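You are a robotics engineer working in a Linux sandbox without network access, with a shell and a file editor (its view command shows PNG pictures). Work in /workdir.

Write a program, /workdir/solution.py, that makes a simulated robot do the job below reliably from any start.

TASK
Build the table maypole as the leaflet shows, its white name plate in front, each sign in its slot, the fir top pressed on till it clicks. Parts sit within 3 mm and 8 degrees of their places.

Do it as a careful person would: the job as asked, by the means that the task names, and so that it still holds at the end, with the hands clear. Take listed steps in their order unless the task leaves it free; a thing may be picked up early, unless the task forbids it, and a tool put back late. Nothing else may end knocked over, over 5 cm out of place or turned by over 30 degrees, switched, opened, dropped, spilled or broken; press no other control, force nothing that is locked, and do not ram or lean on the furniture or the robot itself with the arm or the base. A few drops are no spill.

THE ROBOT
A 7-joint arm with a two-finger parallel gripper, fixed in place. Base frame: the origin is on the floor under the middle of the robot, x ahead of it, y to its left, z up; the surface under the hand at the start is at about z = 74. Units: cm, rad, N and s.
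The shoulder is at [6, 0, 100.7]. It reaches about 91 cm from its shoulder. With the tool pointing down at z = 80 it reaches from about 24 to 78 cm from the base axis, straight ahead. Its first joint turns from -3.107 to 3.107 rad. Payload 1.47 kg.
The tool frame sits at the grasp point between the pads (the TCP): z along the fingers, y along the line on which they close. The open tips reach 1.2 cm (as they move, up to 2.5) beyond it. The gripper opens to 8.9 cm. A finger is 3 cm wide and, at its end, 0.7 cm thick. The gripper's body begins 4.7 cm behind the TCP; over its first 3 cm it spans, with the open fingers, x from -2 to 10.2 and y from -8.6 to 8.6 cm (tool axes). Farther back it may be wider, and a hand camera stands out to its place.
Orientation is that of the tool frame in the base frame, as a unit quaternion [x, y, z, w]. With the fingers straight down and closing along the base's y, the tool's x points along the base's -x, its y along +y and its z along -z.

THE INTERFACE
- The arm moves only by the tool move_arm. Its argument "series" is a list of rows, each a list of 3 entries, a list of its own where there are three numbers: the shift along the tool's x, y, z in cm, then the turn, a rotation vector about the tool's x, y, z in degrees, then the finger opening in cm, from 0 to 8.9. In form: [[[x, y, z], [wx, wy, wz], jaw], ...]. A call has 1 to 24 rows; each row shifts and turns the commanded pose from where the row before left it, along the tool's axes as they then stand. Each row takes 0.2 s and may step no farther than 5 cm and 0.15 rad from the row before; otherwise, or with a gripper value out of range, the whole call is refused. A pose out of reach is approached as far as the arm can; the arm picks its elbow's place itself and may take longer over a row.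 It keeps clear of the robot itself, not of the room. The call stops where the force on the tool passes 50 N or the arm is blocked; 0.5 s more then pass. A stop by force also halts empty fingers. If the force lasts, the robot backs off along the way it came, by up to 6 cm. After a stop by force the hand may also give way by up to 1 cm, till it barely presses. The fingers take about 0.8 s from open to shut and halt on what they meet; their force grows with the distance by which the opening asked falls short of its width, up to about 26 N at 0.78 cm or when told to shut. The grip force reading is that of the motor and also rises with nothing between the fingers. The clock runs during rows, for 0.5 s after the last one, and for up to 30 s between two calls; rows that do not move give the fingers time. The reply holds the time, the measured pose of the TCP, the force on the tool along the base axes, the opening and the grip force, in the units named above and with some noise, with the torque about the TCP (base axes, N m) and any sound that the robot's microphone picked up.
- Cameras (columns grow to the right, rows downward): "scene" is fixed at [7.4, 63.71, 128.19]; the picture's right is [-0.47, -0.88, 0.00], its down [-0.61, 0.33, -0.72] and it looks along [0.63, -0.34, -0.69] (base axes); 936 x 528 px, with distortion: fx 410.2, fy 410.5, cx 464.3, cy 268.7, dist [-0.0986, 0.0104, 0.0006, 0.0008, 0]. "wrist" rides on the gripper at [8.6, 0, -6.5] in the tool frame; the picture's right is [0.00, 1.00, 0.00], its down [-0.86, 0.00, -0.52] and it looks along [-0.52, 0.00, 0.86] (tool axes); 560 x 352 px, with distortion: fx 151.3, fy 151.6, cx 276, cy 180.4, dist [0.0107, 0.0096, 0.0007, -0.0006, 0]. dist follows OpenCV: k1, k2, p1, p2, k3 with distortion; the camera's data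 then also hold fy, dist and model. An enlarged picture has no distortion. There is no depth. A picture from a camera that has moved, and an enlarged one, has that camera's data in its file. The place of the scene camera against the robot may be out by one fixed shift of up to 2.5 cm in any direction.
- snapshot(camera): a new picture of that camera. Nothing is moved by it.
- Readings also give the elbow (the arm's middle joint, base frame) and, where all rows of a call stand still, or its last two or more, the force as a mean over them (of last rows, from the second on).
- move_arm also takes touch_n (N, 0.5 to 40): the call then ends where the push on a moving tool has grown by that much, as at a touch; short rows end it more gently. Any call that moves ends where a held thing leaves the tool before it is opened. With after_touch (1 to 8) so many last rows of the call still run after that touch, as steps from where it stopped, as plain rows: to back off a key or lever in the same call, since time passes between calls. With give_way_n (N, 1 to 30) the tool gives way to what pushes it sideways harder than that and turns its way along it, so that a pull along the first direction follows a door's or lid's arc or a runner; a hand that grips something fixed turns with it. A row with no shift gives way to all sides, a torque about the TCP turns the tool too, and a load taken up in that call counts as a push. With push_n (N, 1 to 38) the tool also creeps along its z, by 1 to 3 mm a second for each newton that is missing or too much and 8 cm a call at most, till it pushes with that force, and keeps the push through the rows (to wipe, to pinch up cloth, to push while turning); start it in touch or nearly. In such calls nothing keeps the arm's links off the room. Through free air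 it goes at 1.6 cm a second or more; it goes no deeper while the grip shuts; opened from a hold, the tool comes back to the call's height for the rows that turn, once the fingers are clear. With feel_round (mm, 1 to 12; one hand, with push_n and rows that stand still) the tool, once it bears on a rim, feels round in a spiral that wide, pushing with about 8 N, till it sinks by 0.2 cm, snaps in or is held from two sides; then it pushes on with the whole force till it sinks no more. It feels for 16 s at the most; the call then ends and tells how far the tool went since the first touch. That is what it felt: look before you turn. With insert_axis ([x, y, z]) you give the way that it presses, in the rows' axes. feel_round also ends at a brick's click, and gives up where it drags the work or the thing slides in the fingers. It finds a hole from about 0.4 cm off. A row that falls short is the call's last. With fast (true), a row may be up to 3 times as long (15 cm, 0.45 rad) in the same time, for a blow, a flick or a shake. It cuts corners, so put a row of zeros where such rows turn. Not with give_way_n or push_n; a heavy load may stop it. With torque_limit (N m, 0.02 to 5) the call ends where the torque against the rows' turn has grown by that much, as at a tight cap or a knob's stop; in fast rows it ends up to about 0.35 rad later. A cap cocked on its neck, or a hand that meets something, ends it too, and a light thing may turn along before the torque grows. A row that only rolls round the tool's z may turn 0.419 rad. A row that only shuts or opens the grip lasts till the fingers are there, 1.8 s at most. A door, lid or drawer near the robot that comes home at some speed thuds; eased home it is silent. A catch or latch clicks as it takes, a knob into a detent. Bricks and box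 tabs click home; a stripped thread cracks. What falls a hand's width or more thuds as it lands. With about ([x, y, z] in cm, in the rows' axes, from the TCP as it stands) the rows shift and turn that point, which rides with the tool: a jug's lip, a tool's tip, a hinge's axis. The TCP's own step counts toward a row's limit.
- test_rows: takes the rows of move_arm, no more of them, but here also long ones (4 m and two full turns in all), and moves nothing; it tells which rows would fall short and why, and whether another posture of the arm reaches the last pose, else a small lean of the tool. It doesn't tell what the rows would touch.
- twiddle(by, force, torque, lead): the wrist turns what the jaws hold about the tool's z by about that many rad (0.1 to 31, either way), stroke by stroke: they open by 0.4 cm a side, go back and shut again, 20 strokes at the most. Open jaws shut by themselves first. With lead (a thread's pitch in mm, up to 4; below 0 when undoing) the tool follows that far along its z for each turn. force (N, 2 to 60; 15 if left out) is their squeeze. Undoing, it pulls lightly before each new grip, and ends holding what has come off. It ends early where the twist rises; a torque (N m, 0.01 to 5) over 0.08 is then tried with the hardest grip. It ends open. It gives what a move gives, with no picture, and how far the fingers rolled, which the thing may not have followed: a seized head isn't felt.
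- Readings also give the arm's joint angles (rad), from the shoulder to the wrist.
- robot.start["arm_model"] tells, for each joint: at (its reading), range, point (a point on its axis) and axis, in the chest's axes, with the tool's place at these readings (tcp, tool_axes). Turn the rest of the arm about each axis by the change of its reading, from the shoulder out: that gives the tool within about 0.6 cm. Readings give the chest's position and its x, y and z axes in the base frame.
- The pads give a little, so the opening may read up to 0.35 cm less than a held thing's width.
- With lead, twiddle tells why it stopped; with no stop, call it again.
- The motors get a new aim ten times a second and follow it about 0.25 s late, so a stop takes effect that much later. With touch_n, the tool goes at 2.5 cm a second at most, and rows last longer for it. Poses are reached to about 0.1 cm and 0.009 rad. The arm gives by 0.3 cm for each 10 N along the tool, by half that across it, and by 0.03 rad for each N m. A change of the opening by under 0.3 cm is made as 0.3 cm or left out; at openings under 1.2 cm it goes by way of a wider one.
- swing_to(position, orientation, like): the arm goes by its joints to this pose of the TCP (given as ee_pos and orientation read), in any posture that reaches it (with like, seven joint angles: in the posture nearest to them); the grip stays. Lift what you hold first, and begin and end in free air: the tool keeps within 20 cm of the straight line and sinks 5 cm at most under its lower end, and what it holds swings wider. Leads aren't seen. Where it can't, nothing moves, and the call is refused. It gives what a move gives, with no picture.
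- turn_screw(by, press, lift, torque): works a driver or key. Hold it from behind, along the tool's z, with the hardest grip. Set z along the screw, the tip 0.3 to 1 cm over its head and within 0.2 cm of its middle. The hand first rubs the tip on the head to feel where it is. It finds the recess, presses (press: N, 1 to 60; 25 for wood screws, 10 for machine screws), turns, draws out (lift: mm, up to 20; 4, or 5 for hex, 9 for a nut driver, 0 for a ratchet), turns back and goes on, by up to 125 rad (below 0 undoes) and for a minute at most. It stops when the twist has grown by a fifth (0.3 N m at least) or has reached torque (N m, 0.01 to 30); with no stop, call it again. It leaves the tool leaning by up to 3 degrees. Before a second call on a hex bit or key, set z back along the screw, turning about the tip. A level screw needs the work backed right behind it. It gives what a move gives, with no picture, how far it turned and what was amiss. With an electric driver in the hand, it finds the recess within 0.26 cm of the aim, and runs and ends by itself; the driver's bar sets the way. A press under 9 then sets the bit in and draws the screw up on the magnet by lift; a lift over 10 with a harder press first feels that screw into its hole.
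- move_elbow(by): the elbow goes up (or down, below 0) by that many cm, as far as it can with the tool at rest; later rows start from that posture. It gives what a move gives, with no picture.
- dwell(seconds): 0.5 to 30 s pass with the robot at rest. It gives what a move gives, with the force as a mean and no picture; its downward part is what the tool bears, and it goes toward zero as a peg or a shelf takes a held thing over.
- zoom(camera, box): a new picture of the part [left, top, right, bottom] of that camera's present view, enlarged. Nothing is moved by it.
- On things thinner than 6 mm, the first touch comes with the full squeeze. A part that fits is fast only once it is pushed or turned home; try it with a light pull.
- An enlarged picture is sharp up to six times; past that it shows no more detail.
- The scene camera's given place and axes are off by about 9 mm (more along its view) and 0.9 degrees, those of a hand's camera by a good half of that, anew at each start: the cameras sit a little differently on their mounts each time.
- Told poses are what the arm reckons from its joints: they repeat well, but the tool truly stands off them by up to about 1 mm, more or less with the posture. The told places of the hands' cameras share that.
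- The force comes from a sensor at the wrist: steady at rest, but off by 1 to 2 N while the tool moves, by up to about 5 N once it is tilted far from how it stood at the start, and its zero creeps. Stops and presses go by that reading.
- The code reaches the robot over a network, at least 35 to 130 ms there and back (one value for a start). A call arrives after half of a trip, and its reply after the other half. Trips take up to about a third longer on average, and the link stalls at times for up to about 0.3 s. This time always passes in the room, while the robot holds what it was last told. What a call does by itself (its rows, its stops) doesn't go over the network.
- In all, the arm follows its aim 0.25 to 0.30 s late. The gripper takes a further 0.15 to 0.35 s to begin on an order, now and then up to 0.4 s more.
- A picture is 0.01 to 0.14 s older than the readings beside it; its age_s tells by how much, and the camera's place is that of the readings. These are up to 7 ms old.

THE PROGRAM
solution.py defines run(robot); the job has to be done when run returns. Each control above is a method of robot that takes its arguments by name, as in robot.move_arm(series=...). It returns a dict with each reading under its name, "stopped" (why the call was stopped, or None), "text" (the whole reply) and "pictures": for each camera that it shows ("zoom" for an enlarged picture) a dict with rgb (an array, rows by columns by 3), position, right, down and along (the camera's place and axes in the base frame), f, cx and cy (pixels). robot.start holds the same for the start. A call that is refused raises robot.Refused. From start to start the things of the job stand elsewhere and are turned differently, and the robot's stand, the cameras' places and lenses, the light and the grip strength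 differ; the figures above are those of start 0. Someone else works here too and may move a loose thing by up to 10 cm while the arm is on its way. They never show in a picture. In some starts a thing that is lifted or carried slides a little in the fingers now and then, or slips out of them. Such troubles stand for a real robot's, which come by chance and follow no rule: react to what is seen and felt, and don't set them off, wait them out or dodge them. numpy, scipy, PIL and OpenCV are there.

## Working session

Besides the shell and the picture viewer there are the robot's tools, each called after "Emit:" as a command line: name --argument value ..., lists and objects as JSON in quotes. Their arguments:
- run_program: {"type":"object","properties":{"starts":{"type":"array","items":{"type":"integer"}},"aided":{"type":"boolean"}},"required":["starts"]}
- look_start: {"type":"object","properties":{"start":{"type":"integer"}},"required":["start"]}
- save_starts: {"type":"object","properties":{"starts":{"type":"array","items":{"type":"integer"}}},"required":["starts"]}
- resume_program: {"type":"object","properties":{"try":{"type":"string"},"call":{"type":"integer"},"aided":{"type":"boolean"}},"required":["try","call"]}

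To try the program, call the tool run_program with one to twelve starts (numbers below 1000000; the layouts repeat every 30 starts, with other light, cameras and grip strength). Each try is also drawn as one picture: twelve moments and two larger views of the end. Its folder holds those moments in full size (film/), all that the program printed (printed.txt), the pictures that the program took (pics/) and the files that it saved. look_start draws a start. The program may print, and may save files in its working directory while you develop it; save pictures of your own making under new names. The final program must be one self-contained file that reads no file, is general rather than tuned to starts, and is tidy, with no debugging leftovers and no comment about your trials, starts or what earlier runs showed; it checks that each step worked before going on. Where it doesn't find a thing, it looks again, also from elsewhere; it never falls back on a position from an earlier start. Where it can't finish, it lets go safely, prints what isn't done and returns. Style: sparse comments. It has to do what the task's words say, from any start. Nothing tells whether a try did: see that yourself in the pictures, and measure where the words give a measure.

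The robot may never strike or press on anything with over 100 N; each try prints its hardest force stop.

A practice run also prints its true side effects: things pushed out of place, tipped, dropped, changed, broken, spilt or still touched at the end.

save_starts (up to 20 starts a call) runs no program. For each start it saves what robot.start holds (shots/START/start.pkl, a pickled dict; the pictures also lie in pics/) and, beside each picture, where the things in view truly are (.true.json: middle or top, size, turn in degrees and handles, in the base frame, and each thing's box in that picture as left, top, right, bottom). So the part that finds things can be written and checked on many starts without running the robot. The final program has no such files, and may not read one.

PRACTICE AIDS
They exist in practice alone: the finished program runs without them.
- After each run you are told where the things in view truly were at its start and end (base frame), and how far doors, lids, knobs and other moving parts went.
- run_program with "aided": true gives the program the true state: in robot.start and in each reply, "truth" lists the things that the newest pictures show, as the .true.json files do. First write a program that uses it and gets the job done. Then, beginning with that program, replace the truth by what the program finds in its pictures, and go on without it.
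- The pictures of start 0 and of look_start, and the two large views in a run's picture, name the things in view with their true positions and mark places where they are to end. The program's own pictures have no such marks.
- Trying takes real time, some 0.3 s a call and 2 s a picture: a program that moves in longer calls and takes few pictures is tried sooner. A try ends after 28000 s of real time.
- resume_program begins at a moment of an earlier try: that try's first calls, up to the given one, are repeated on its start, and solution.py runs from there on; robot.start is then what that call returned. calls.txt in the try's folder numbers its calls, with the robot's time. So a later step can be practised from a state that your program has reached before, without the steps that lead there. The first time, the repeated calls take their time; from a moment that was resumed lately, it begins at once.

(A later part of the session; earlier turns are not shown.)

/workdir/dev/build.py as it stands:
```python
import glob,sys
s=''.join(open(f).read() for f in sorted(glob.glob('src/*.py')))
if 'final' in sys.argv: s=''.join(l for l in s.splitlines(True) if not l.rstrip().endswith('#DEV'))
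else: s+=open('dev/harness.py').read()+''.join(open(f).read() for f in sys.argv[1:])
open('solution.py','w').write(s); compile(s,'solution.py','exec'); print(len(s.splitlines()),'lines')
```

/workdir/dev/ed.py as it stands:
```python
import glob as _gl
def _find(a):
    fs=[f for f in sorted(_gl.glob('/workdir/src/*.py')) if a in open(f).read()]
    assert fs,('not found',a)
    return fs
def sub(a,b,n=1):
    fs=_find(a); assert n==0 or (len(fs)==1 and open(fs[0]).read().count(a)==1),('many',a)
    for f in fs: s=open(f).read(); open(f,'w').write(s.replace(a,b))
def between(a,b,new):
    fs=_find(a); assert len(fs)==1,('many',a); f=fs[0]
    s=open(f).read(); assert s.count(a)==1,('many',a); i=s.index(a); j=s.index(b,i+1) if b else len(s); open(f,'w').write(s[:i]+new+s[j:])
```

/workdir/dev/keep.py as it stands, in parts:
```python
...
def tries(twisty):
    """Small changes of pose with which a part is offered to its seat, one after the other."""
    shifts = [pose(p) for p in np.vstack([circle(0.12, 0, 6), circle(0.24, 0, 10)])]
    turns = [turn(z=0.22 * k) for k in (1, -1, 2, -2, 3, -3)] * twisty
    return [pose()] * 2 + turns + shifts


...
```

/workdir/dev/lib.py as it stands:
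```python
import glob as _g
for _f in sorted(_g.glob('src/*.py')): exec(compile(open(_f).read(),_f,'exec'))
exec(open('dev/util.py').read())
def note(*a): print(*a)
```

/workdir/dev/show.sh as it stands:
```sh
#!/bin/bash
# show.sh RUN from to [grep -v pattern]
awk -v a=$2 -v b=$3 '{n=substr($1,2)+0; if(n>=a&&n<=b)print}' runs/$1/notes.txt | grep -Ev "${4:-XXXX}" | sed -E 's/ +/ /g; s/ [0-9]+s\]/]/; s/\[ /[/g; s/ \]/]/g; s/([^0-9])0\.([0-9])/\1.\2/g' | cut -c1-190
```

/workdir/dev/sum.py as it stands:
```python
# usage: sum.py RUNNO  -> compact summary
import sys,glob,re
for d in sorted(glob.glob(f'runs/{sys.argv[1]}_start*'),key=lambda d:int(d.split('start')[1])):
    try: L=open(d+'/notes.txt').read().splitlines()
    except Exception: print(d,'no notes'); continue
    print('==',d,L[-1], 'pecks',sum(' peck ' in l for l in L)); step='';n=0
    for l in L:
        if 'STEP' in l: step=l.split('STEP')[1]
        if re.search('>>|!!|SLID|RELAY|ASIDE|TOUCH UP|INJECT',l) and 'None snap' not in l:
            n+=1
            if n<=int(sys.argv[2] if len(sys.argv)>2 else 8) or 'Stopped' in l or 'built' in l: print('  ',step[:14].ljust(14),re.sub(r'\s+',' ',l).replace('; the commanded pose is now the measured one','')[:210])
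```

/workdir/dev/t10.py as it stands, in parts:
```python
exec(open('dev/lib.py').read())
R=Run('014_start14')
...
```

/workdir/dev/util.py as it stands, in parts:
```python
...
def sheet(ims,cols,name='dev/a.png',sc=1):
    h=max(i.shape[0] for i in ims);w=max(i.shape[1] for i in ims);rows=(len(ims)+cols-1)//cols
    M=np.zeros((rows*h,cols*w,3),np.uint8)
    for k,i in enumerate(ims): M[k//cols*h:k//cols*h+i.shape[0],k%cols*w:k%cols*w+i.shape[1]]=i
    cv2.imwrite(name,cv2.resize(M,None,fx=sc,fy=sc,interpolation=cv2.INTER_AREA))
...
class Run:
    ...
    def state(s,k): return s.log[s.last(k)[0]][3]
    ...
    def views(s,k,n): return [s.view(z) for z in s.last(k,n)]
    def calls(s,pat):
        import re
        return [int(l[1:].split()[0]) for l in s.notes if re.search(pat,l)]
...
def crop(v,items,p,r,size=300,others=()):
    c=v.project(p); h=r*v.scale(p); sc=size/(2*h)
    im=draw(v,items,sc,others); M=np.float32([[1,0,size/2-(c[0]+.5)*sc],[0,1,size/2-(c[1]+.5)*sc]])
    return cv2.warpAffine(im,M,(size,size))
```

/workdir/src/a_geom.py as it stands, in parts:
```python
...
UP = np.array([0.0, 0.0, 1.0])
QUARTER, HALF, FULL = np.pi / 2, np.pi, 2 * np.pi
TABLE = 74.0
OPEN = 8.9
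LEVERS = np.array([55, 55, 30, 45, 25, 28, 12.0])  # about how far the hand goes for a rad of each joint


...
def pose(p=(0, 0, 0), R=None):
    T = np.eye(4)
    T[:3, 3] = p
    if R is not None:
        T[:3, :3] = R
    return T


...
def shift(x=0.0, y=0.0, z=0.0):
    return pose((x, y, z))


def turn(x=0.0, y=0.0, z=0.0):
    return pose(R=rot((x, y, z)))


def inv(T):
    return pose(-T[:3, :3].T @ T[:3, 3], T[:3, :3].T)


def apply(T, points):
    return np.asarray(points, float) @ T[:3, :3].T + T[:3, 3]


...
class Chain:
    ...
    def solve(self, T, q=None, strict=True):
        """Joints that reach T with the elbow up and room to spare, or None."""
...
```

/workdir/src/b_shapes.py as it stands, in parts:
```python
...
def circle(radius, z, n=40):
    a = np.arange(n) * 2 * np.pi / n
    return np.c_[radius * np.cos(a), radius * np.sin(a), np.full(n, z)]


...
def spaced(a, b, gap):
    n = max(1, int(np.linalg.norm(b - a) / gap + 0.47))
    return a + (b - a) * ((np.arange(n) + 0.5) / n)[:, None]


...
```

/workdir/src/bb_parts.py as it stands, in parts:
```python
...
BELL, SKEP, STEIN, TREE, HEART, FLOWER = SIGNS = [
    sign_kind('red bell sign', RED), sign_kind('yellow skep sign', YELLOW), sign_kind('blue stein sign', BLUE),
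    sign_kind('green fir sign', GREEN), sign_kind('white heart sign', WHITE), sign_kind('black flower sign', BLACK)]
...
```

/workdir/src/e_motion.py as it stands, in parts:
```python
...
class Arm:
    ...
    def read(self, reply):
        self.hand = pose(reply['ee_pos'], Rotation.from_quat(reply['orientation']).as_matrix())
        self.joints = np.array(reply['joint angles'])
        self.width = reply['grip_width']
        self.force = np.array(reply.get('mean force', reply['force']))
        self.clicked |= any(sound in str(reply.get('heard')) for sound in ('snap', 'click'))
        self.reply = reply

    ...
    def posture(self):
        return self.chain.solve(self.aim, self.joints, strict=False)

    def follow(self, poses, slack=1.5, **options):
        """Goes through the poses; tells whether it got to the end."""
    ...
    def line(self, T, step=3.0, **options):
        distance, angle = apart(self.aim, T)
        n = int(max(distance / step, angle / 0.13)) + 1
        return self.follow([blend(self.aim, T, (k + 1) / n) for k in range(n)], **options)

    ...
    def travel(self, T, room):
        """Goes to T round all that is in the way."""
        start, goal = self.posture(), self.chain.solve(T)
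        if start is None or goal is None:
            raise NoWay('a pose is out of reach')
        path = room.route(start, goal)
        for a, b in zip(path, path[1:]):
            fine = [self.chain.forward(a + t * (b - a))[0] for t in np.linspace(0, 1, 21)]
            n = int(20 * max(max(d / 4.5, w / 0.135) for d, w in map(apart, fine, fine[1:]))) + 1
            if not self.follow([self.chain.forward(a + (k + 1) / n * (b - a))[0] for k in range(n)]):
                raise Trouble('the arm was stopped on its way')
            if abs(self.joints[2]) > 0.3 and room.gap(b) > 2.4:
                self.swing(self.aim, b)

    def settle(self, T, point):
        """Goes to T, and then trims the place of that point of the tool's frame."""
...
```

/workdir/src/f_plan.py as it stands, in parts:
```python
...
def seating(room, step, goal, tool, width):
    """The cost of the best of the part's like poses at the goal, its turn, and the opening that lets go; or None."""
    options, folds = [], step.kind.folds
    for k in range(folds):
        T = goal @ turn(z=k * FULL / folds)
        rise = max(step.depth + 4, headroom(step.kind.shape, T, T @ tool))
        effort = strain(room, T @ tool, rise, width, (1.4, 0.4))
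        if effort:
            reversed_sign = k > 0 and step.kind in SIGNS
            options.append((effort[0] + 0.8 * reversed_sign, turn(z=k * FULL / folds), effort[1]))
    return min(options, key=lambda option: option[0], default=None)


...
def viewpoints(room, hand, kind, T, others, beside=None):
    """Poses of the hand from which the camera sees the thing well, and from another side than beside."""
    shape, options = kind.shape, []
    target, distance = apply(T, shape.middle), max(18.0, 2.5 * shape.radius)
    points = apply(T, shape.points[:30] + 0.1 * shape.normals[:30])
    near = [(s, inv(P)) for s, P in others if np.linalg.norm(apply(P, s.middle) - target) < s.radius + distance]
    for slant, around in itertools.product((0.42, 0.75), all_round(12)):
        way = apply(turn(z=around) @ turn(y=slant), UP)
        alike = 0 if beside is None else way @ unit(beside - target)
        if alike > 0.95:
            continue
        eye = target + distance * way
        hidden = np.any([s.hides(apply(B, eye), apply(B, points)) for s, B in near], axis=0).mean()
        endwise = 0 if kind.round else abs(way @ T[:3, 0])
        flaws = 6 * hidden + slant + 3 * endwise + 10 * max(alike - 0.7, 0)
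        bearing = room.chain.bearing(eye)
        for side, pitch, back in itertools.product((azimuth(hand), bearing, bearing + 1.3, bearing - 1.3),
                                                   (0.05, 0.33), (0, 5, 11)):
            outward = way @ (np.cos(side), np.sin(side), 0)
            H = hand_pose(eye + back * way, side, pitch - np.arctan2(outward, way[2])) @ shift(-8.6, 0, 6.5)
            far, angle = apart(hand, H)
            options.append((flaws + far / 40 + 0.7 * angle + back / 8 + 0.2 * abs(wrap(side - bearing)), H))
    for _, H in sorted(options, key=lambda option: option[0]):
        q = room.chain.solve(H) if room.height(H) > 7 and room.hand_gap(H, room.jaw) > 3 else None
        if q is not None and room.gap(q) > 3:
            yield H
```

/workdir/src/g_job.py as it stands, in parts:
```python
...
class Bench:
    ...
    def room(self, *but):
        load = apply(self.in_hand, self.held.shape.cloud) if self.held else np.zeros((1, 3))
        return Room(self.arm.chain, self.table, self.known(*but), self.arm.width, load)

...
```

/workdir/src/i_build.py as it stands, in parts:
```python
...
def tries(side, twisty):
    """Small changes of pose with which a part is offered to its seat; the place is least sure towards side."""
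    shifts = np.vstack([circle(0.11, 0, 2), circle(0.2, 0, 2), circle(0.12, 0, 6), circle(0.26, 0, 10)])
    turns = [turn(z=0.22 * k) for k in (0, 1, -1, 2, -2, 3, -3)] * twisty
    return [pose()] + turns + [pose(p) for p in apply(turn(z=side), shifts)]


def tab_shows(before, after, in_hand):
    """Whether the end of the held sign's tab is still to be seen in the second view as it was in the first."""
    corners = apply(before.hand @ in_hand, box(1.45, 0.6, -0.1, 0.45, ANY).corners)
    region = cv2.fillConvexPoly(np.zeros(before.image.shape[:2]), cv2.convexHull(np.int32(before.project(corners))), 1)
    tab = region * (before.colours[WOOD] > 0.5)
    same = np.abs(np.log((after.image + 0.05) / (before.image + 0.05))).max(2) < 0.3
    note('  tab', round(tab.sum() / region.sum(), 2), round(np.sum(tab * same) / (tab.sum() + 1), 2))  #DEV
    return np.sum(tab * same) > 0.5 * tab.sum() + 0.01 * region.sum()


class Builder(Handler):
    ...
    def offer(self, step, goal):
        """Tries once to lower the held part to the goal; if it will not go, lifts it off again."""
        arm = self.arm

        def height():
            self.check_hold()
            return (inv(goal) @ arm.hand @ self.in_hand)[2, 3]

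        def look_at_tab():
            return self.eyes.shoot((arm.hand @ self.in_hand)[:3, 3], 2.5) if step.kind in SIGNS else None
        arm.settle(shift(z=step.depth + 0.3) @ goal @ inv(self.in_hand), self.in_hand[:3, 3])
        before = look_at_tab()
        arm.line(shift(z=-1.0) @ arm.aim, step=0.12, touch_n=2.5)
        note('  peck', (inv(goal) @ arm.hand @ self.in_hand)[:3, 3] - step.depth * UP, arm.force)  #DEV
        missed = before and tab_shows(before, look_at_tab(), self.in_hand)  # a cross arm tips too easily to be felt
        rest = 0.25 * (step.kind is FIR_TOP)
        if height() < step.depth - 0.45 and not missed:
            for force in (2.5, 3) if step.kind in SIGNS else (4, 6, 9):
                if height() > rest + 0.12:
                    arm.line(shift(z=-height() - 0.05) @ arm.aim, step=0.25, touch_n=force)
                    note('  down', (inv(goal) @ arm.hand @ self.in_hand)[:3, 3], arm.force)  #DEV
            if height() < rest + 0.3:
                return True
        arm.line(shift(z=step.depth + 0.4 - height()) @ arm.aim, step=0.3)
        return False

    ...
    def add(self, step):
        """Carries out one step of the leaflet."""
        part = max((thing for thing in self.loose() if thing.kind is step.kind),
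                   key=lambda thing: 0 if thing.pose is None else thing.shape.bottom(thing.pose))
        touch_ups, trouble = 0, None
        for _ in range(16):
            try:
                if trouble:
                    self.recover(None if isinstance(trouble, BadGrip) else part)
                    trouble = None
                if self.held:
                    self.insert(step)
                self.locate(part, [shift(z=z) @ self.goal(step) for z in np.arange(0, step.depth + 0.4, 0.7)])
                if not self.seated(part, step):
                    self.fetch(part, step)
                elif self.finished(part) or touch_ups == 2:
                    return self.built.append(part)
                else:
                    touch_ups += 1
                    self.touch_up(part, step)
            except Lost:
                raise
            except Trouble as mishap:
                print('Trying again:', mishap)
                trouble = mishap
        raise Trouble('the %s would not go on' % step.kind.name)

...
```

```bash
cd /workdir && grep -E " tab |peck|STEP" runs/017_start14/notes.txt | sed -n 5,40p | sed -E 's/ +/ /g' | paste - - | cut -c1-150; python3 - <<'E'
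exec(open('dev/lib.py').read())
ims=[]
for name,idx in (('017_start14',(0,1,2,4,10,13,14,18)),('017_start4',(2,8,9,10))):
    r=Run(name); ks=r.calls(' tab ')
    for i in idx:
        k=ks[i]; st=r.state(k)
        for v in r.views(k,2):
            T=v.hand@st['in_hand']; im=crop(v,[(BELL.shape,T)],apply(T,(0,0,.5)),1.6,200); cv2.putText(im,str(k),(2,15),0,.5,(255,0,255)); ims.append(im)
sheet(ims,6)
E
```

```text
[131 186s] STEP yellow skep sign	[165 226s] peck [-0.05 -0.06 -0.68] [ 0. 0.1 -0.4]
[166 226s] tab 0.97 0.39	[173 234s] STEP white heart sign
[209 273s] peck [ 0.07 0.08 -0.44] [0.3 0.5 1.4]	[210 273s] tab 0.94 0.85
[215 278s] peck [ 0.01 0.05 -0.36] [0.3 0.6 0.7]	[216 278s] tab 0.94 0.86
[221 283s] peck [ 0.04 0.01 -0.37] [0.5 0.4 0.7]	[222 283s] tab 0.94 0.92
[228 289s] peck [ 0.04 0.05 -0.36] [0.8 0.5 0.7]	[229 289s] tab 0.83 0.99
[239 297s] peck [ 0.08 0.09 -0.43] [0.7 0.5 1.1]	[240 297s] tab 0.94 0.85
[249 306s] peck [ 0.12 0.01 -0.35] [0.5 0.3 0.8]	[250 306s] tab 0.83 1.0
[260 314s] peck [-0.02 0.03 -0.21] [0.5 0.9 0.3]	[261 314s] tab 0.84 0.99
[268 320s] peck [ 0.05 0.07 -0.25] [0.6 0.4 0.8]	[269 320s] tab 0.92 0.89
[279 329s] peck [ 0.09 0.03 -0.35] [0.4 0.7 1. ]	[280 329s] tab 0.9 0.91
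[288 336s] peck [ 0.01 0.04 -0.7 ] [ 0.1 0.6 -0.1]	[289 336s] tab 0.94 0.31
[297 347s] STEP blue stein sign	[337 392s] peck [ 0.02 0.02 -0.72] [-0.2 0.5 -0.4]
[338 392s] tab 0.09 0.06	[346 402s] STEP green fir sign
[379 437s] peck [-0.02 -0.02 -0.74] [ 0.3 0.8 -0.1]	[380 437s] tab 0.16 0.0
[388 447s] STEP pole section	[423 491s] peck [-0.02 -0.03 -0.68] [-0.3 0.9 0. ]
[430 500s] STEP short cross arm	[465 543s] peck [-0.04 0. -0.71] [ 0.1 0.4 -0.4]
[472 553s] STEP red bell sign	[504 590s] peck [ 0.05 -0.01 -0.76] [0.1 0.6 0. ]Traceback (most recent call last):
  File "<stdin>", line 6, in <module>
IndexError: list index out of range
```

View /workdir/dev/a.png

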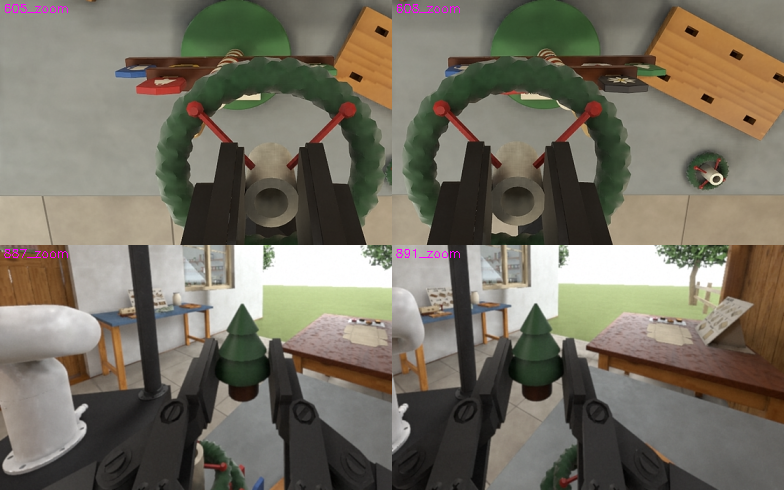

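```bash
cd /workdir && dev/show.sh 017_start14 173 222 'tab'; dev/show.sh 017_start4 0 900 | grep -E "STEP|mate|peck|tab" | sed -n 4,48p | paste - - | cut -c1-150; python3 - <<'E'
exec(open('dev/lib.py').read())
ims=[]
for name,idx in (('017_start14',(0,1,2,4,10,11,14,15)),('017_start4',(2,6,7,8))):
    r=Run(name); ks=r.calls(' tab ')
    for i in idx:
        k=ks[i]; st=r.state(k)
        for v in r.views(k,2):
            T=v.hand@st['in_hand']; im=crop(v,[(BELL.shape,T)],apply(T,(0,0,.5)),1.6,200); cv2.putText(im,str(k),(2,15),0,.5,(255,0,255)); ims.append(im)
sheet(ims,6)
E
```

```text
[173] inspect yellow skep sign .89 [27.14 42.26 84.51] lean 0 yaw -44.2 err [.04 .06 .01] yaw -45.0 tilt 0 .88 free (-.00 -.01 -.00|-.3 .0 -.0)
[173] off seat [-.02 .07 .04] .1 skew -.7
[173] STEP white heart sign
[181] inspect white heart sign .87 [49.44 23.3 76.93] lean 0 yaw -18.4 err [.04 .1 -.07] yaw -19.0 tilt 0 .87 free (-.00 -.00 .07|-.2 .1 -.0)
[181] grip .03 3.4 5.8 tilt 0 yaw 90.0
[184] take white heart sign .88 [49.44 23.3 76.93] lean 0 yaw -18.4 err [.04 .1 -.07] yaw -19.0 tilt 0 (.00 -.04 .00|.0 .0 -.0)
[187] take white heart sign .79 [49.45 23.26 76.93] lean 0 yaw -18.4 err [.05 .06 -.07] yaw -19.0 tilt 0 (-.00 -.00 .00|.0 .0 .0)
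[192] in hand white heart sign .72 [49.43 23.27 81.95] lean 0 yaw -18.5 err [.03 .07 -.05] yaw -19.0 tilt 0 [.72 .68 .65] (-.01 .06 -.08|-.0 -.0 .2)
[198] mate (.04 -.05 -.00|-.0 -.0 -.3) .84 [-0. 3. -0.] [0. -4. 0.]
[201] in hand white heart sign .68 [33.57 35.7 88.6] lean 0 yaw -45.6 err [.07 -0. 0.] yaw -46.0 tilt 0 [.68 .64 .59] (-.01 .02 -.00|.0 -.1 .0)
[209] peck [.07 .08 -.44] [.3 .5 1.4]
[215] peck [.01 .05 -.36] [.3 .6 .7]
[218] in hand white heart sign .73 [33.68 35.7 85.96] lean 1 yaw -45.3 err [.08 -0. -.04] yaw -45.0 tilt 0 [.73 .69 .64] (-.00 .01 .00|.0 -.0 -.0)
[221] peck [.04 .01 -.37] [.5 .4 .7]
[94] peck [.08 -.04 .02] [.2 .1 -.2]	[99] peck [.03 -.04 -.13] [.5 .2 .2]
[104] peck [-.04 .04 -.03] [-.1 .1 -.1]	[113] peck [.15 .02 -.16] [.8 1.1 .1]
[117] peck [-.08 -.02 -.12] [-.1 0. .3]	[125] peck [0. -.02 -.1] [.2 0. 0.]
[129] peck [-0. -.06 -.18] [.4 0. -.4]	[138] peck [.06 -.04 -.66] [.4 1.1 -.1]
[145] STEP long cross arm	[173] mate (-.03 .04 -.00|.1 -.1 -.0) .79 [0. 3. -0.] [0. -4. 1.]
[182] peck [.07 .03 -.71] [.2 .6 -.3]	[189] STEP yellow skep sign
[218] mate (.04 -.03 .00|-.0 .1 -.0) .88 [0. 3. 0.] [0. -4. 0.]	[228] peck [-.06 .06 -.49] [-.4 .8 .9]
[229] tab .22 .84	[238] peck [-.09 .04 -.42] [-.7 1.5 .7]
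[239] tab .22 .81	[244] peck [.01 -.05 -.69] [.1 .6 0.]
[245] tab .22 .39	[252] STEP white heart sign
[277] mate (.00 .05 -.00|.0 -.0 .7) .73 [-0. 4. 0.] [0. -3. 0.]	[283] peck [.03 -.03 -.66] [.2 .8 -.3]
[284] tab .88 .28	[292] STEP blue stein sign
[318] mate (-.09 .07 -.01|.1 -.1 1.2) .87 [0. 3. 0.] [-0. -4. -0.]	[327] peck [-0. -.04 -.71] [.2 .5 -.4]
[328] tab .09 .0	[336] STEP green fir sign
[364] mate (.08 -.02 .01|.1 -.2 .3) .84 [0. 4. 0.] [0. -3. 0.]	[374] peck [.02 .03 -.74] [.1 .2 -.3]
[375] tab .12 .0	[382] STEP pole section
[410] mate (.02 -.06 -.00|-.0 .0 .0) .68 [0. 3. 0.] [0. -4. 0.]	[420] peck [.02 -.08 -.6] [-.3 -.1 0.]
[427] STEP short cross arm	[475] mate (-.04 .00 -.01|.0 -.0 -.0) .85 [0. 4. 0.] [0. -4. 1.]
[483] peck [-.07 -.01 -.67] [-.1 .3 .1]	[490] STEP red bell sign
[513] mate (.04 .00 -.00|-.0 .0 .0) .89 [0. 4. -0.] [0. -3. -0.]	[521] peck [.04 0. -.75] [-.1 .7 .3]
[522] tab .91 .17	[529] STEP black flower sign
[551] mate (.01 .00 -.00|-.0 .0 -.4) .9 [0. 3. 0.] [0. -3. 0.]	[561] peck [-.01 -0. -.57] [.6 .1 2.4]
[562] tab .87 .96	
```

View /workdir/dev/a.png

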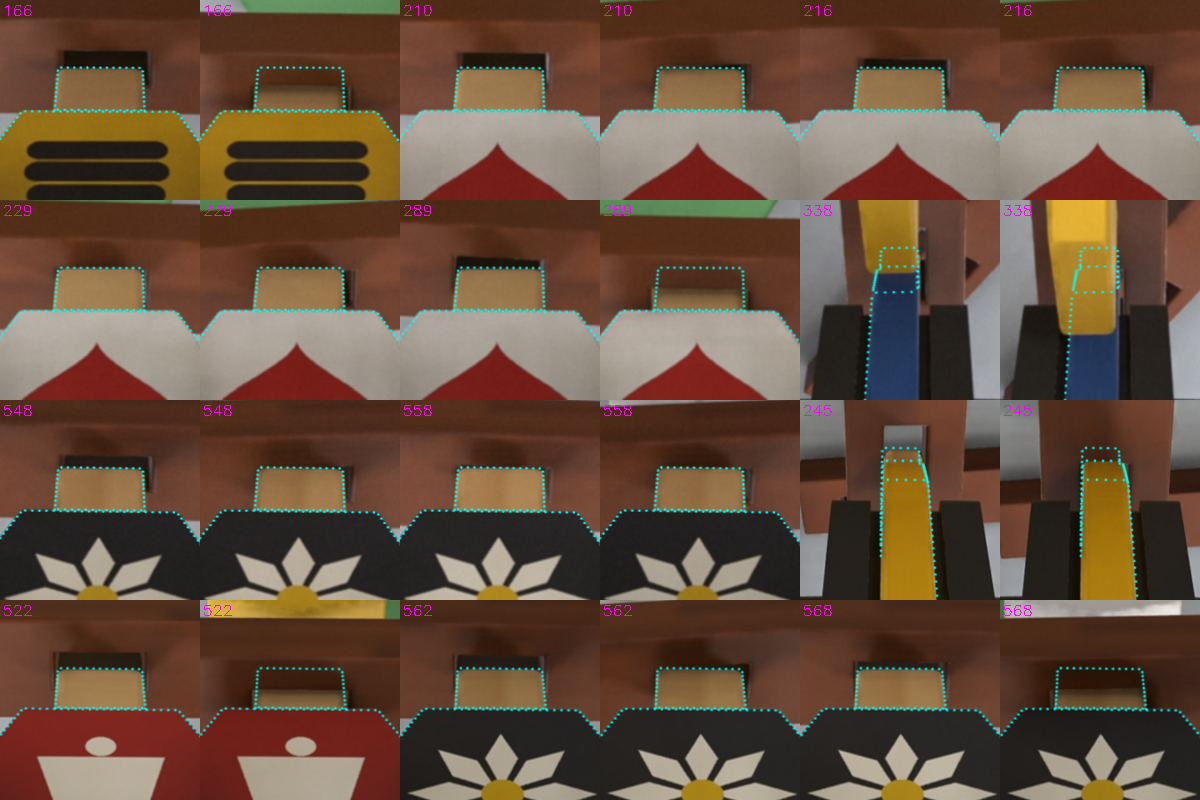

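```bash
cd /workdir && python3 - <<'E'
exec(open('dev/ed.py').read())
sub('> 0.5 * tab.sum() + 0.01','> 0.62 * tab.sum() + 0.01')
sub('''        arm.settle(shift(z=step.depth + 0.3) @ goal @ inv(self.in_hand), self.in_hand[:3, 3])
        before = look_at_tab()
        arm.line(shift(z=-1.0) @ arm.aim, step=0.12, touch_n=2.5)
''','''        arm.settle(shift(z=step.depth + 0.3) @ goal @ inv(self.in_hand), self.in_hand[:3, 3])
        before, above = look_at_tab(), arm.aim
        star = circle(0.13, -0.15, 7)[2 * np.arange(23) % 7] - np.outer(np.arange(23), 0.022 * UP)
        arm.follow([pose(p) @ above for p in star], touch_n=2.5)
        felt = height() - step.depth  #DEV
        arm.line(pose(np.r_[above[:2, 3], arm.aim[2, 3]], above[:3, :3]))
        arm.line(shift(z=-1.0) @ above, step=0.1, touch_n=2.5)
''')
sub("- step.depth * UP, arm.force)  #DEV","- step.depth * UP, round(felt, 2), arm.force)  #DEV")
sub('''            reversed_sign = k > 0 and step.kind in SIGNS
            options.append((effort[0] + 0.8 * reversed_sign, turn(z=k * FULL / folds), effort[1]))
''','''            line_of_sight = spaced(T[:3, 3] + step.depth * UP, apply(T @ tool, CAMERA), 0.5)[4:]
            flaws = 0.8 * (k > 0) + 3 * (room.tree.query(line_of_sight)[0].min() < 0.6) if step.kind in SIGNS else 0
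            options.append((effort[0] + flaws, turn(z=k * FULL / folds), effort[1]))
''')
sub('shift(-8.6, 0, 6.5)','pose(-CAMERA)',0)
sub('OPEN = 8.9\n',"OPEN = 8.9\nCAMERA = np.array([8.6, 0.0, -6.5])  # in the tool's frame\n")
sub('''        start, goal = self.posture(), self.chain.solve(T)
''','''        start, goal = self.posture(), self.chain.solve(T)
        if goal is None:
            goal = self.chain.solve(T, self.joints)
''')
sub('isinstance(trouble, BadGrip)','isinstance(trouble, (BadGrip, NoWay))')
sub('''circle(0.11, 0, 2), circle(0.2, 0, 2), circle(0.12, 0, 6), circle(0.26, 0, 10)])''','''circle(0.1, 0, 4)[[0, 2, 1, 3]], circle(0.22, 0, 8), circle(0.36, 0, 2)])''')
sub('for k in (0, 1, -1, 2, -2, 3, -3)] * twisty\n    return [pose()] + turns','for k in (1, -1, 2, -2, 3, -3)] * twisty\n    return [pose()] * 2 + turns')
E
python3 dev/build.py; grep -h -E "touch top|snap" runs/017_*/notes.txt | grep -v '!!' | sed -E 's/ +/ /g'
```

```text
1975 lines
[789 922s] touch top [ 0.01 0.02 -0.06]
[796 930s] press [ 0.08 0.07 -0.19] [ 0.22 0.9 15.97] 0.0 snap
[684 892s] touch top [-0. 0.04 -0.03]
[692 902s] press [ 0.15 0.08 -0.19] [ 0.12 -0.25 17.65] 0.0 snap
[798 974s] touch top [-0.07 0.03 -0.08]
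[805 982s] press [ 0.11 0.06 -0.19] [-0.1 -0.04 16.87] 0.0 snap
[713 905s] touch top [-0.02 -0.01 -0.1 ]
[721 915s] press [ 0.03 0.19 -0.18] [-0.27 0.56 18.89] 0.0 snap
[695 880s] touch top [-0.08 -0.05 -0.11]
[703 890s] press [ 0.05 0.14 -0.2 ] [ 0.03 0.32 18.36] 0.0 snap
```

Emit:
run_program --starts '[3,6,8,9,10,12,13,16]' --aided true

```text
start 3: the program ran to its end; ended at 1052 s after 728 calls; force stops 0; side effects: none; picture: runs/018_start3/film.png
truly, at the start (base frame, cm): striped pole section middle [11.6, 53.2, 78.2], turned -109.0 degrees; long cross arm middle [23.6, 33.8, 74.6], turned -43.0 degrees; striped pole section middle [8.3, 61.7, 78.2], turned 158.0 degrees; short cross arm middle [5.5, 53.4, 74.6], turned -39.0 degrees; striped pole tip middle [24.7, 55.4, 81.4], turned -65.0 degrees; blue stein sign middle [45.2, 19.6, 77.0], turned -44.0 degrees; yellow skep sign middle [35.9, 19.8, 77.0], turned -44.0 degrees; white heart sign middle [50.1, 14.9, 77.0], turned -44.0 degrees; green fir sign middle [45.6, 10.3, 77.0], turned -44.0 degrees; red bell sign middle [40.8, 15.1, 77.0], turned -44.0 degrees; black flower sign middle [40.3, 24.4, 77.0], turned -44.0 degrees; large wreath middle [54.3, 34.1, 75.4], turned -143.0 degrees; small wreath middle [69.4, 7.7, 75.4], turned 110.0 degrees; little fir top middle [71.3, 24.3, 75.3], turned 8.0 degrees; peg board middle [24.7, 55.4, 75.2], turned -65.0 degrees; maypole foot middle [37.5, 38.9, 76.1], turned -45.0 degrees
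truly, at the end (base frame, cm): striped pole section middle [37.5, 38.9, 80.6], turned -135.0 degrees; long cross arm middle [37.5, 38.9, 82.5], turned -45.0 degrees; striped pole section middle [37.5, 39.0, 87.3], turned 135.0 degrees; short cross arm middle [7.0, 55.9, 75.0], turned -75.0 degrees; striped pole tip middle [24.7, 55.4, 81.4], turned -65.0 degrees; blue stein sign middle [31.1, 45.3, 84.5], turned -44.0 degrees; yellow skep sign middle [34.3, 42.2, 84.5], turned -44.0 degrees; white heart sign middle [40.7, 35.7, 84.5], turned -46.0 degrees; green fir sign middle [43.9, 32.5, 84.5], turned -46.0 degrees; red bell sign middle [40.8, 15.1, 77.0], turned -44.0 degrees; black flower sign middle [40.3, 24.4, 77.0], turned -44.0 degrees; large wreath middle [54.3, 34.1, 75.4], turned -143.0 degrees; small wreath middle [69.4, 7.7, 75.4], turned 110.0 degrees; little fir top middle [71.3, 24.3, 75.3], turned 8.0 degrees

start 6: the program ran to its end; ended at 491 s after 377 calls; force stops 0; side effects: none; picture: runs/018_start6/film.png
truly, at the start (base frame, cm): striped pole section middle [60.7, 33.6, 78.2], turned -107.0 degrees; long cross arm middle [38.5, 66.2, 74.6], turned -55.0 degrees; short cross arm middle [38.6, 46.5, 74.6], turned -171.0 degrees; blue stein sign middle [41.3, 14.1, 77.0], turned -110.0 degrees; yellow skep sign middle [37.6, 22.7, 77.0], turned -110.0 degrees; white heart sign middle [38.9, 7.7, 77.0], turned -110.0 degrees; green fir sign middle [32.9, 9.9, 77.0], turned -110.0 degrees; red bell sign middle [35.3, 16.3, 77.0], turned -110.0 degrees; black flower sign middle [43.6, 20.5, 77.0], turned -110.0 degrees; large wreath middle [57.0, 18.5, 75.4], turned 163.0 degrees; small wreath middle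 [75.0, -8.9, 75.4], turned 145.0 degrees; little fir top middle [58.2, 8.1, 76.8], turned -54.0 degrees; sign holder middle [38.3, 15.2, 74.8], turned -110.0 degrees
truly, at the end (base frame, cm): striped pole section middle [49.0, 36.0, 80.6], turned -90.0 degrees; long cross arm middle [49.1, 36.0, 82.5], turned -90.0 degrees; striped pole section middle [65.5, 65.4, 78.2], turned -167.0 degrees; short cross arm middle [38.6, 46.5, 74.6], turned -171.0 degrees; striped pole tip middle [52.8, 68.9, 81.4], turned -90.0 degrees; blue stein sign middle [49.0, 45.0, 84.5], turned -90.0 degrees; yellow skep sign middle [49.1, 40.6, 84.5], turned -89.0 degrees; white heart sign middle [49.1, 31.4, 84.5], turned -91.0 degrees; green fir sign middle [49.1, 27.0, 84.5], turned -90.0 degrees; red bell sign middle [35.3, 16.3, 77.0], turned -110.0 degrees; black flower sign middle [43.7, 20.4, 77.0], turned -110.0 degrees; large wreath middle [57.0, 18.5, 75.4], turned 163.0 degrees; small wreath middle [75.0, -8.9, 75.4], turned 145.0 degrees; little fir top middle [58.2, 8.1, 76.8], turned -54.0 degrees

start 8: the program ran to its end; ended at 963 s after 724 calls; force stops 0; side effects: none; picture: runs/018_start8/film.png
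truly, at the start (base frame, cm): striped pole section middle [61.6, 19.2, 78.2], turned 42.0 degrees; long cross arm middle [39.9, 54.1, 74.6], turned 63.0 degrees; striped pole section middle [65.7, 49.5, 78.2], turned -164.0 degrees; short cross arm middle [62.6, 28.4, 74.6], turned -111.0 degrees; striped pole tip middle [53.6, 56.8, 81.4], turned -78.0 degrees; blue stein sign middle [49.1, 3.9, 77.0], turned -93.0 degrees; yellow skep sign middle [43.1, 11.1, 77.0], turned -93.0 degrees; white heart sign middle [48.7, -2.9, 77.0], turned -93.0 degrees; green fir sign middle [42.3, -2.5, 77.0], turned -93.0 degrees; red bell sign middle [42.7, 4.3, 77.0], turned -93.0 degrees; black flower sign middle [49.5, 10.7, 77.0], turned -93.0 degrees; large wreath middle [59.4, 9.5, 75.4], turned 163.0 degrees; small wreath middle [73.1, -6.5, 75.4], turned 159.0 degrees; little fir top middle [55.5, -5.5, 76.8], turned -65.0 degrees; maypole foot middle [49.0, 26.0, 76.1], turned -90.0 degrees; sign holder middle [45.9, 4.1, 74.8], turned -93.0 degrees
truly, at the end (base frame, cm): striped pole section middle [49.0, 26.0, 87.3], turned -1.0 degrees; long cross arm middle [48.9, 26.0, 82.5], turned 90.0 degrees; striped pole section middle [49.0, 26.0, 80.6], turned -180.0 degrees; short cross arm middle [49.0, 25.9, 89.2], turned -90.0 degrees; striped pole tip middle [49.0, 26.0, 96.0], turned -91.0 degrees; blue stein sign middle [48.9, 35.0, 84.5], turned -89.0 degrees; yellow skep sign middle [48.9, 30.6, 84.5], turned -89.0 degrees; white heart sign middle [49.0, 21.4, 84.5], turned -90.0 degrees; green fir sign middle [49.0, 17.1, 84.5], turned -89.0 degrees; red bell sign middle [48.9, 30.5, 91.2], turned -89.0 degrees; black flower sign middle [49.0, 21.4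, 91.2], turned -89.0 degrees; large wreath middle [49.1, 26.0, 96.7], turned -180.0 degrees; small wreath middle [49.1, 26.0, 99.5], turned 180.0 degrees; little fir top middle [49.0, 26.0, 103.8], turned -13.0 degrees

start 9: the program ran to its end; ended at 1099 s after 826 calls; force stops 0; side effects: none; picture: runs/018_start9/film.png
truly, at the start (base frame, cm): striped pole section middle [28.7, 69.9, 78.2], turned 80.0 degrees; long cross arm middle [25.5, 36.4, 74.6], turned -48.0 degrees; striped pole section middle [16.8, 74.8, 78.2], turned -39.0 degrees; short cross arm middle [12.6, 59.6, 74.6], turned 167.0 degrees; striped pole tip middle [25.4, 65.1, 81.4], turned -45.0 degrees; blue stein sign middle [46.0, 17.5, 77.0], turned -51.0 degrees; yellow skep sign middle [36.8, 18.8, 77.0], turned -51.0 degrees; white heart sign middle [50.3, 12.2, 77.0], turned -51.0 degrees; green fir sign middle [45.3, 8.2, 77.0], turned -51.0 degrees; red bell sign middle [41.1, 13.5, 77.0], turned -51.0 degrees; black flower sign middle [41.8, 22.8, 77.0], turned -51.0 degrees; large wreath middle [54.4, 33.7, 75.4], turned -80.0 degrees; small wreath middle [63.3, 2.9, 75.4], turned 179.0 degrees; little fir top middle [71.3, 32.1, 75.3], turned 154.0 degrees; maypole foot middle [37.5, 38.9, 76.1], turned -45.0 degrees
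truly, at the end (base frame, cm): striped pole section middle [37.5, 38.9, 80.6], turned 45.0 degrees; long cross arm middle [37.5, 39.0, 82.5], turned -46.0 degrees; striped pole section middle [37.5, 38.9, 87.3], turned -44.0 degrees; short cross arm middle [37.5, 38.9, 89.2], turned 136.0 degrees; striped pole tip middle [37.5, 39.0, 96.0], turned -44.0 degrees; blue stein sign middle [31.2, 45.4, 84.5], turned -45.0 degrees; yellow skep sign middle [34.3, 42.3, 84.5], turned -44.0 degrees; white heart sign middle [40.7, 35.7, 84.5], turned -48.0 degrees; green fir sign middle [43.8, 32.5, 84.5], turned -47.0 degrees; red bell sign middle [34.1, 42.0, 91.2], turned -43.0 degrees; black flower sign middle [40.8, 35.7, 91.2], turned -45.0 degrees; large wreath middle [37.5, 39.0, 96.7], turned -45.0 degrees; small wreath middle [37.5, 39.0, 99.5], turned -135.0 degrees; little fir top middle [37.5, 39.0, 103.8], turned 126.0 degrees

start 10: the program ran to its end; ended at 531 s after 408 calls; force stops 0; side effects: mp pole1 on the floor; picture: runs/018_start10/film.png
truly, at the start (base frame, cm): striped pole section middle [18.4, 68.0, 78.2], turned -81.0 degrees; long cross arm middle [12.3, 44.7, 74.6], turned 114.0 degrees; striped pole section middle [5.5, 45.3, 75.1], turned 107.0 degrees; short cross arm middle [32.7, 49.0, 74.6], turned 87.0 degrees; striped pole tip middle [33.8, 63.3, 81.4], turned -46.0 degrees; blue stein sign middle [65.0, 14.6, 77.0], turned -53.0 degrees; yellow skep sign middle [55.8, 16.1, 77.0], turned -53.0 degrees; white heart sign middle [69.1, 9.2, 77.0], turned -53.0 degrees; green fir sign middle [64.0, 5.3, 77.0], turned -53.0 degrees; red bell sign middle [59.9, 10.7, 77.0], turned -53.0 degrees;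 black flower sign middle [60.9, 20.0, 77.0], turned -53.0 degrees; large wreath middle [56.0, 40.5, 75.4], turned -99.0 degrees; small wreath middle [80.2, 15.4, 75.4], turned 111.0 degrees; little fir top middle [68.2, 23.2, 76.8], turned -23.0 degrees; maypole foot middle [41.0, 35.4, 76.1], turned -45.0 degrees; sign holder middle [62.5, 12.7, 74.8], turned -53.0 degrees
truly, at the end (base frame, cm): striped pole section middle [41.0, 35.3, 80.6], turned -135.0 degrees; long cross arm middle [41.0, 35.3, 82.5], turned 135.0 degrees; short cross arm middle [32.7, 49.0, 74.6], turned 87.0 degrees; striped pole tip middle [33.8, 63.3, 81.4], turned -46.0 degrees; blue stein sign middle [34.6, 41.7, 84.5], turned -43.0 degrees; yellow skep sign middle [37.8, 38.6, 84.5], turned -46.0 degrees; white heart sign middle [44.3, 32.0, 84.5], turned -46.0 degrees; green fir sign middle [47.4, 28.9, 84.5], turned -44.0 degrees; red bell sign middle [59.9, 10.7, 77.0], turned -53.0 degrees; black flower sign middle [60.9, 20.0, 77.0], turned -53.0 degrees; large wreath middle [56.0, 40.5, 75.4], turned -99.0 degrees; small wreath middle [80.2, 15.4, 75.4], turned 111.0 degrees; little fir top middle [68.2, 23.2, 76.8], turned -23.0 degrees

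start 12: the program ran to its end; ended at 936 s after 715 calls; force stops 0; side effects: none; picture: runs/018_start12/film.png
truly, at the start (base frame, cm): striped pole section middle [1.9, 50.4, 78.2], turned 164.0 degrees; long cross arm middle [8.2, 50.4, 74.6], turned -47.0 degrees; striped pole section middle [10.1, 48.5, 79.4], turned -6.0 degrees; short cross arm middle [17.2, 50.7, 74.6], turned -29.0 degrees; striped pole tip middle [24.8, 63.5, 81.4], turned -56.0 degrees; blue stein sign middle [51.1, 19.9, 77.0], turned -50.0 degrees; yellow skep sign middle [41.9, 21.1, 77.0], turned -50.0 degrees; white heart sign middle [55.5, 14.7, 77.0], turned -50.0 degrees; green fir sign middle [50.5, 10.6, 77.0], turned -50.0 degrees; red bell sign middle [46.2, 15.8, 77.0], turned -50.0 degrees; black flower sign middle [46.8, 25.1, 77.0], turned -50.0 degrees; large wreath middle [59.0, 28.7, 75.4], turned 125.0 degrees; small wreath middle [44.9, 45.2, 75.4], turned -13.0 degrees; little fir top middle [78.0, 20.9, 76.8], turned -73.0 degrees; sign holder middle [48.7, 17.9, 74.8], turned -50.0 degrees; maypole foot middle [33.9, 35.4, 76.1], turned -45.0 degrees
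truly, at the end (base frame, cm): striped pole section middle [33.9, 35.4, 87.3], turned -133.0 degrees; long cross arm middle [34.0, 35.4, 82.5], turned -45.0 degrees; striped pole section middle [33.9, 35.4, 80.6], turned -44.0 degrees; short cross arm middle [33.9, 35.4, 89.2], turned -45.0 degrees; striped pole tip middle [33.9, 35.4, 96.0], turned -42.0 degrees; blue stein sign middle [27.6, 41.7, 84.5], turned -45.0 degrees; yellow skep sign middle [30.7, 38.7, 84.5], turned -44.0 degrees; white heart sign middle [37.2, 32.2, 84.5], turned -45.0 degrees; green fir sign middle [40.3, 29.1, 84.5], turned -45.0 degrees; red bell sign middle [30.7, 38.6, 91.2], turned -44.0 degrees; black flower sign middle [37.2, 32.1, 91.2], turned -45.0 degrees; large wreath middle [34.0, 35.4, 96.7], turned 135.0 degrees; small wreath middle [33.9, 35.4, 99.5], turned 45.0 degrees; little fir top middle [33.9, 35.4, 103.8], turned -29.0 degrees

start 13: the program ran to its end; ended at 1042 s after 752 calls; force stops 0; side effects: none; picture: runs/018_start13/film.png
truly, at the start (base frame, cm): striped pole section middle [29.0, 66.3, 78.2], turned 109.0 degrees; long cross arm middle [16.6, 56.1, 74.6], turned 118.0 degrees; striped pole section middle [9.4, 78.4, 78.2], turned 144.0 degrees; short cross arm middle [19.8, 66.2, 74.6], turned 114.0 degrees; striped pole tip middle [23.7, 82.1, 81.4], turned -32.0 degrees; blue stein sign middle [49.6, 36.3, 77.0], turned -31.0 degrees; yellow skep sign middle [40.5, 34.2, 77.0], turned -31.0 degrees; white heart sign middle [55.5, 32.8, 77.0], turned -31.0 degrees; green fir sign middle [52.2, 27.3, 77.0], turned -31.0 degrees; red bell sign middle [46.4, 30.7, 77.0], turned -31.0 degrees; black flower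 sign middle [43.8, 39.7, 77.0], turned -31.0 degrees; large wreath middle [56.3, 47.2, 75.4], turned -83.0 degrees; small wreath middle [63.8, 17.2, 75.4], turned -135.0 degrees; little fir top middle [70.1, 26.3, 75.3], turned -37.0 degrees; maypole foot middle [37.5, 53.0, 76.1], turned -45.0 degrees; sign holder middle [48.0, 33.5, 74.8], turned -31.0 degrees
truly, at the end (base frame, cm): striped pole section middle [37.5, 53.0, 80.6], turned 45.0 degrees; long cross arm middle [37.5, 53.0, 82.5], turned 135.0 degrees; striped pole section middle [37.4, 53.0, 87.3], turned 134.0 degrees; short cross arm middle [37.4, 53.1, 89.2], turned 134.0 degrees; striped pole tip middle [37.5, 53.0, 96.0], turned -45.0 degrees; blue stein sign middle [31.1, 59.3, 84.5], turned -46.0 degrees; yellow skep sign middle [34.2, 56.2, 84.5], turned -45.0 degrees; white heart sign middle [40.7, 49.7, 84.5], turned -44.0 degrees; green fir sign middle [43.8, 46.7, 84.5], turned -46.0 degrees; red bell sign middle [34.3, 56.4, 91.2], turned -46.0 degrees; black flower sign middle [40.6, 49.8, 91.2], turned -46.0 degrees; large wreath middle [37.5, 53.0, 96.7], turned -45.0 degrees; small wreath middle [37.4, 53.1, 99.5], turned -135.0 degrees; little fir top middle [37.5, 53.0, 103.8], turned -49.0 degrees

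start 16: the program ran to its end; ended at 925 s after 721 calls; force stops 0; side effects: none; picture: runs/018_start16/film.png
truly, at the start (base frame, cm): striped pole section middle [32.2, 37.3, 78.2], turned -160.0 degrees; long cross arm middle [9.9, 52.1, 74.6], turned 131.0 degrees; striped pole section middle [18.1, 50.2, 78.2], turned -139.0 degrees; short cross arm middle [30.2, 61.7, 74.6], turned 101.0 degrees; striped pole tip middle [35.8, 73.1, 81.4], turned -34.0 degrees; blue stein sign middle [58.1, 23.3, 77.0], turned -52.0 degrees; yellow skep sign middle [48.9, 24.8, 77.0], turned -52.0 degrees; white heart sign middle [62.3, 17.9, 77.0], turned -52.0 degrees; green fir sign middle [57.2, 14.0, 77.0], turned -52.0 degrees; red bell sign middle [53.1, 19.4, 77.0], turned -52.0 degrees; black flower sign middle [54.0, 28.7, 77.0], turned -52.0 degrees; large wreath middle [57.6, 41.9, 75.4], turned 156.0 degrees; small wreath middle [80.9, 22.6, 75.4], turned 57.0 degrees; little fir top middle [68.3, 27.6, 76.8], turned -18.0 degrees; sign holder middle [55.6, 21.4, 74.8], turned -52.0 degrees
truly, at the end (base frame, cm): striped pole section middle [37.4, 46.0, 80.6], turned -135.0 degrees; long cross arm middle [37.5, 46.0, 82.5], turned 135.0 degrees; striped pole section middle [37.4, 46.0, 87.3], turned -135.0 degrees; short cross arm middle [37.4, 46.0, 89.2], turned 135.0 degrees; striped pole tip middle [37.4, 46.0, 96.0], turned -44.0 degrees; blue stein sign middle [31.0, 52.4, 84.5], turned -45.0 degrees; yellow skep sign middle [34.2, 49.3, 84.5], turned -43.0 degrees; white heart sign middle [40.7, 42.8, 84.5], turned -45.0 degrees; green fir sign middle [43.8, 39.7, 84.5], turned -45.0 degrees; red bell sign middle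 [34.2, 49.2, 91.2], turned -43.0 degrees; black flower sign middle [40.6, 42.8, 91.2], turned -45.0 degrees; large wreath middle [37.5, 46.0, 96.7], turned 129.0 degrees; small wreath middle [37.4, 46.0, 99.5], turned 135.0 degrees; little fir top middle [37.4, 46.0, 103.8], turned 15.0 degrees
```

```bash
cd /workdir && python3 dev/sum.py 018 10; grep -h " tab " runs/018_*/notes.txt | awk '{printf "%s/%s ",$4,$5}'
```

```text
== runs/018_start3 [728 1052s] cpu 160 pecks 7
    short cross a [366 504s] !! move_arm stopped in row 5: the held thing left the tool thud [20.07, 52.91, 93.26] 0.0
    short cross a [366 504s] >> Trying again: the arm was stopped on its way
    short cross a [380 520s] RELAY [ 6. 55.49 74.61] 0.7068294294980918
    short cross a [425 592s] RELAY [ 5.98 55.5 74.61] 0.7069132023469373
    short cross a [475 670s] RELAY [ 5.96 55.53 74.6 ] 0.7068739503619226
    short cross a [529 750s] RELAY [ 5.95 55.54 74.6 ] 0.7068643379324676
    short cross a [578 827s] RELAY [ 5.94 55.58 74.6 ] 0.7068463093269587
    short cross a [607 867s] RELAY [ 5.94 55.57 74.6 ] 0.7068500480088366
    short cross a [654 937s] RELAY [ 5.92 55.61 74.61] 0.7069481611387616
    short cross a [675 969s] !! move_arm stopped in row 4: the arm was blocked (arm near the robot's body) None [3.82, 54.97, 77.56] 2.64
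    short cross a [727 1049s] >> Stopped: the short cross arm would not go on.
== runs/018_start6 [377 491s] cpu 107 pecks 6
    pole section  [376 482s] >> Stopped: the pole section is nowhere to be seen.
    pole section  [376 482s] >> Not put on: pole section, short cross arm, red bell sign, black flower sign, pole tip, large wreath, small wreath, fir top
== runs/018_start8 [724 963s] cpu 145 pecks 14
    long cross ar [101 152s] >> Trying again: the long cross arm is no longer where it was
    fir top       [723 959s] >> The maypole is built.
== runs/018_start9 [826 1099s] cpu 133 pecks 15
    pole section  [80 123s] in hand pole section 0.69 [37.43 38.75 85.32] lean 2 yaw 45.2 err [ 0.03 -0.05 0.02] yaw 45.0 tilt 2 SLID [0.63 0.59 0.69] (-0.05 0.00 0.22|-0.1 -1.5 -0.0)
    pole section  [80 123s] >> Trying again: the pole section slid in the fingers
    pole section  [106 154s] TOUCH UP (0, 0, 7.2)
    pole section  [129 179s] TOUCH UP (0, 0, 7.2)
    large wreath  [652 842s] !! move_arm stopped in row 9: the held thing left the tool None [54.49, 33.66, 82.3] 0.0
    large wreath  [652 842s] >> Trying again: the large wreath is not in the fingers as it should be
    fir top       [825 1095s] >> The maypole is built.
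== runs/018_start10 [408 531s] cpu 116 pecks 6
    pole section  [345 450s] !! move_arm stopped in row 7: the held thing left the tool thud [21.66, 39.39, 93.53] 0.0
    pole section  [345 450s] >> Trying again: the arm was stopped on its way
    pole section  [346 451s] !! move_arm None thud, thud [21.69, 39.38, 93.53] 0.0
    pole section  [407 517s] >> Stopped: the pole section is nowhere to be seen.
    pole section  [407 517s] >> Not put on: pole section, short cross arm, red bell sign, black flower sign, pole tip, large wreath, small wreath, fir top
== runs/018_start12 [715 936s] cpu 129 pecks 14
    white heart s [191 260s] in hand white heart sign 0.69 [37.36 32.1 88.44] lean 0 yaw -44.7 err [0.06 0. 0.04] yaw -44.0 tilt 0 SLID [0.69 0.66 0.61] (0.02 0.01 0.20|0.0 -0.1 0.1)
    white heart s [191 260s] >> Trying again: the white heart sign slid in the fingers
    pole section  [319 416s] !! move_arm stopped in row 5: the held thing left the tool None [15.95, 48.44, 95.92] 0.0
    pole section  [319 416s] >> Trying again: the arm was stopped on its way
    fir top       [714 932s] >> The maypole is built.
== runs/018_start13 [752 1042s] cpu 151 pecks 14
    pole tip      [529 722s] in hand pole tip 0.65 [23.85 82.18 84.59] lean 0 yaw -122.2 err [0.15 0.08 0.19] yaw -31.0 tilt 0 SLID [0.64 0.56 0.65] (0.24 0.06 -0.13|0.0 -0.4 0.0)
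    pole tip      [564 769s] TOUCH UP (np.float64(-9.2), 0, 0.7)
    fir top       [695 959s] in hand fir top 0.57 [70.25 26.25 78.24] lean 112 yaw 95.0 err [ 0.05 -0.05 -0.06] yaw -39.0 tilt 112 SLID [0.53 0.52 0.57] (-0.15 0.10 0.15|0.1 -2.0 0.2)
    fir top       [751 1038s] >> The maypole is built.
== runs/018_start16 [721 924s] cpu 126 pecks 14
    pole section  [79 116s] in hand pole section 0.79 [37.55 46.1 85.36] lean 1 yaw -135.2 err [0.05 0.2 0.16] yaw -136.0 tilt 1 SLID [0.79 0.76 0.71] (0.03 0.01 0.20|-0.0 0.2 -0.0)
    pole section  [79 116s] >> Trying again: the pole section slid in the fingers
    pole tip      [531 660s] in hand pole tip 0.63 [35.83 73.18 85.48] lean 0 yaw -33.8 err [0.03 0.18 0.18] yaw -34.0 tilt 0 SLID [0.51 0.63 0.56] (0.08 -0.01 -0.19|-0.0 -0.0 -0.0)
    small wreath  [627 793s] in hand small wreath 0.67 [ 37.45 46.3 107.01] lean 0 yaw 135.4 err [0.05 0.1 0.21] yaw 135.0 tilt 0 SLID [0.67 0.62 0.67] (0.22 0.00 -0.17|-0.2 -0.2 -0.1)
    small wreath  [627 793s] >> Trying again: the small wreath slid in the fingers
    fir top       [720 920s] >> The maypole is built.
0.97/0.45 0.92/0.31 0.11/0.01 0.15/0.0 0.94/0.37 0.9/0.26 0.12/0.0 0.12/0.01 0.9/0.27 0.25/0.04 0.95/0.42 0.9/0.38 0.12/0.03 0.12/0.0 0.9/0.33 0.88/0.2 0.97/0.37 0.61/0.04 0.14/0.02 0.15/0.03 0.93/0.37 0.88/0.41 0.97/0.36 0.93/0.32 0.17/0.08 0.19/0.15 0.93/0.33 0.91/0.32 0.12/0.03 0.04/0.12 0.92/0.2 0.92/0.42 0.01/0.0 0.11/0.0 0.91/0.28 0.37/0.38 0.95/0.45 0.91/0.91 0.91/0.34 0.12/0.0 0.13/0.01 0.89/0.33 0.84/0.3 
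```

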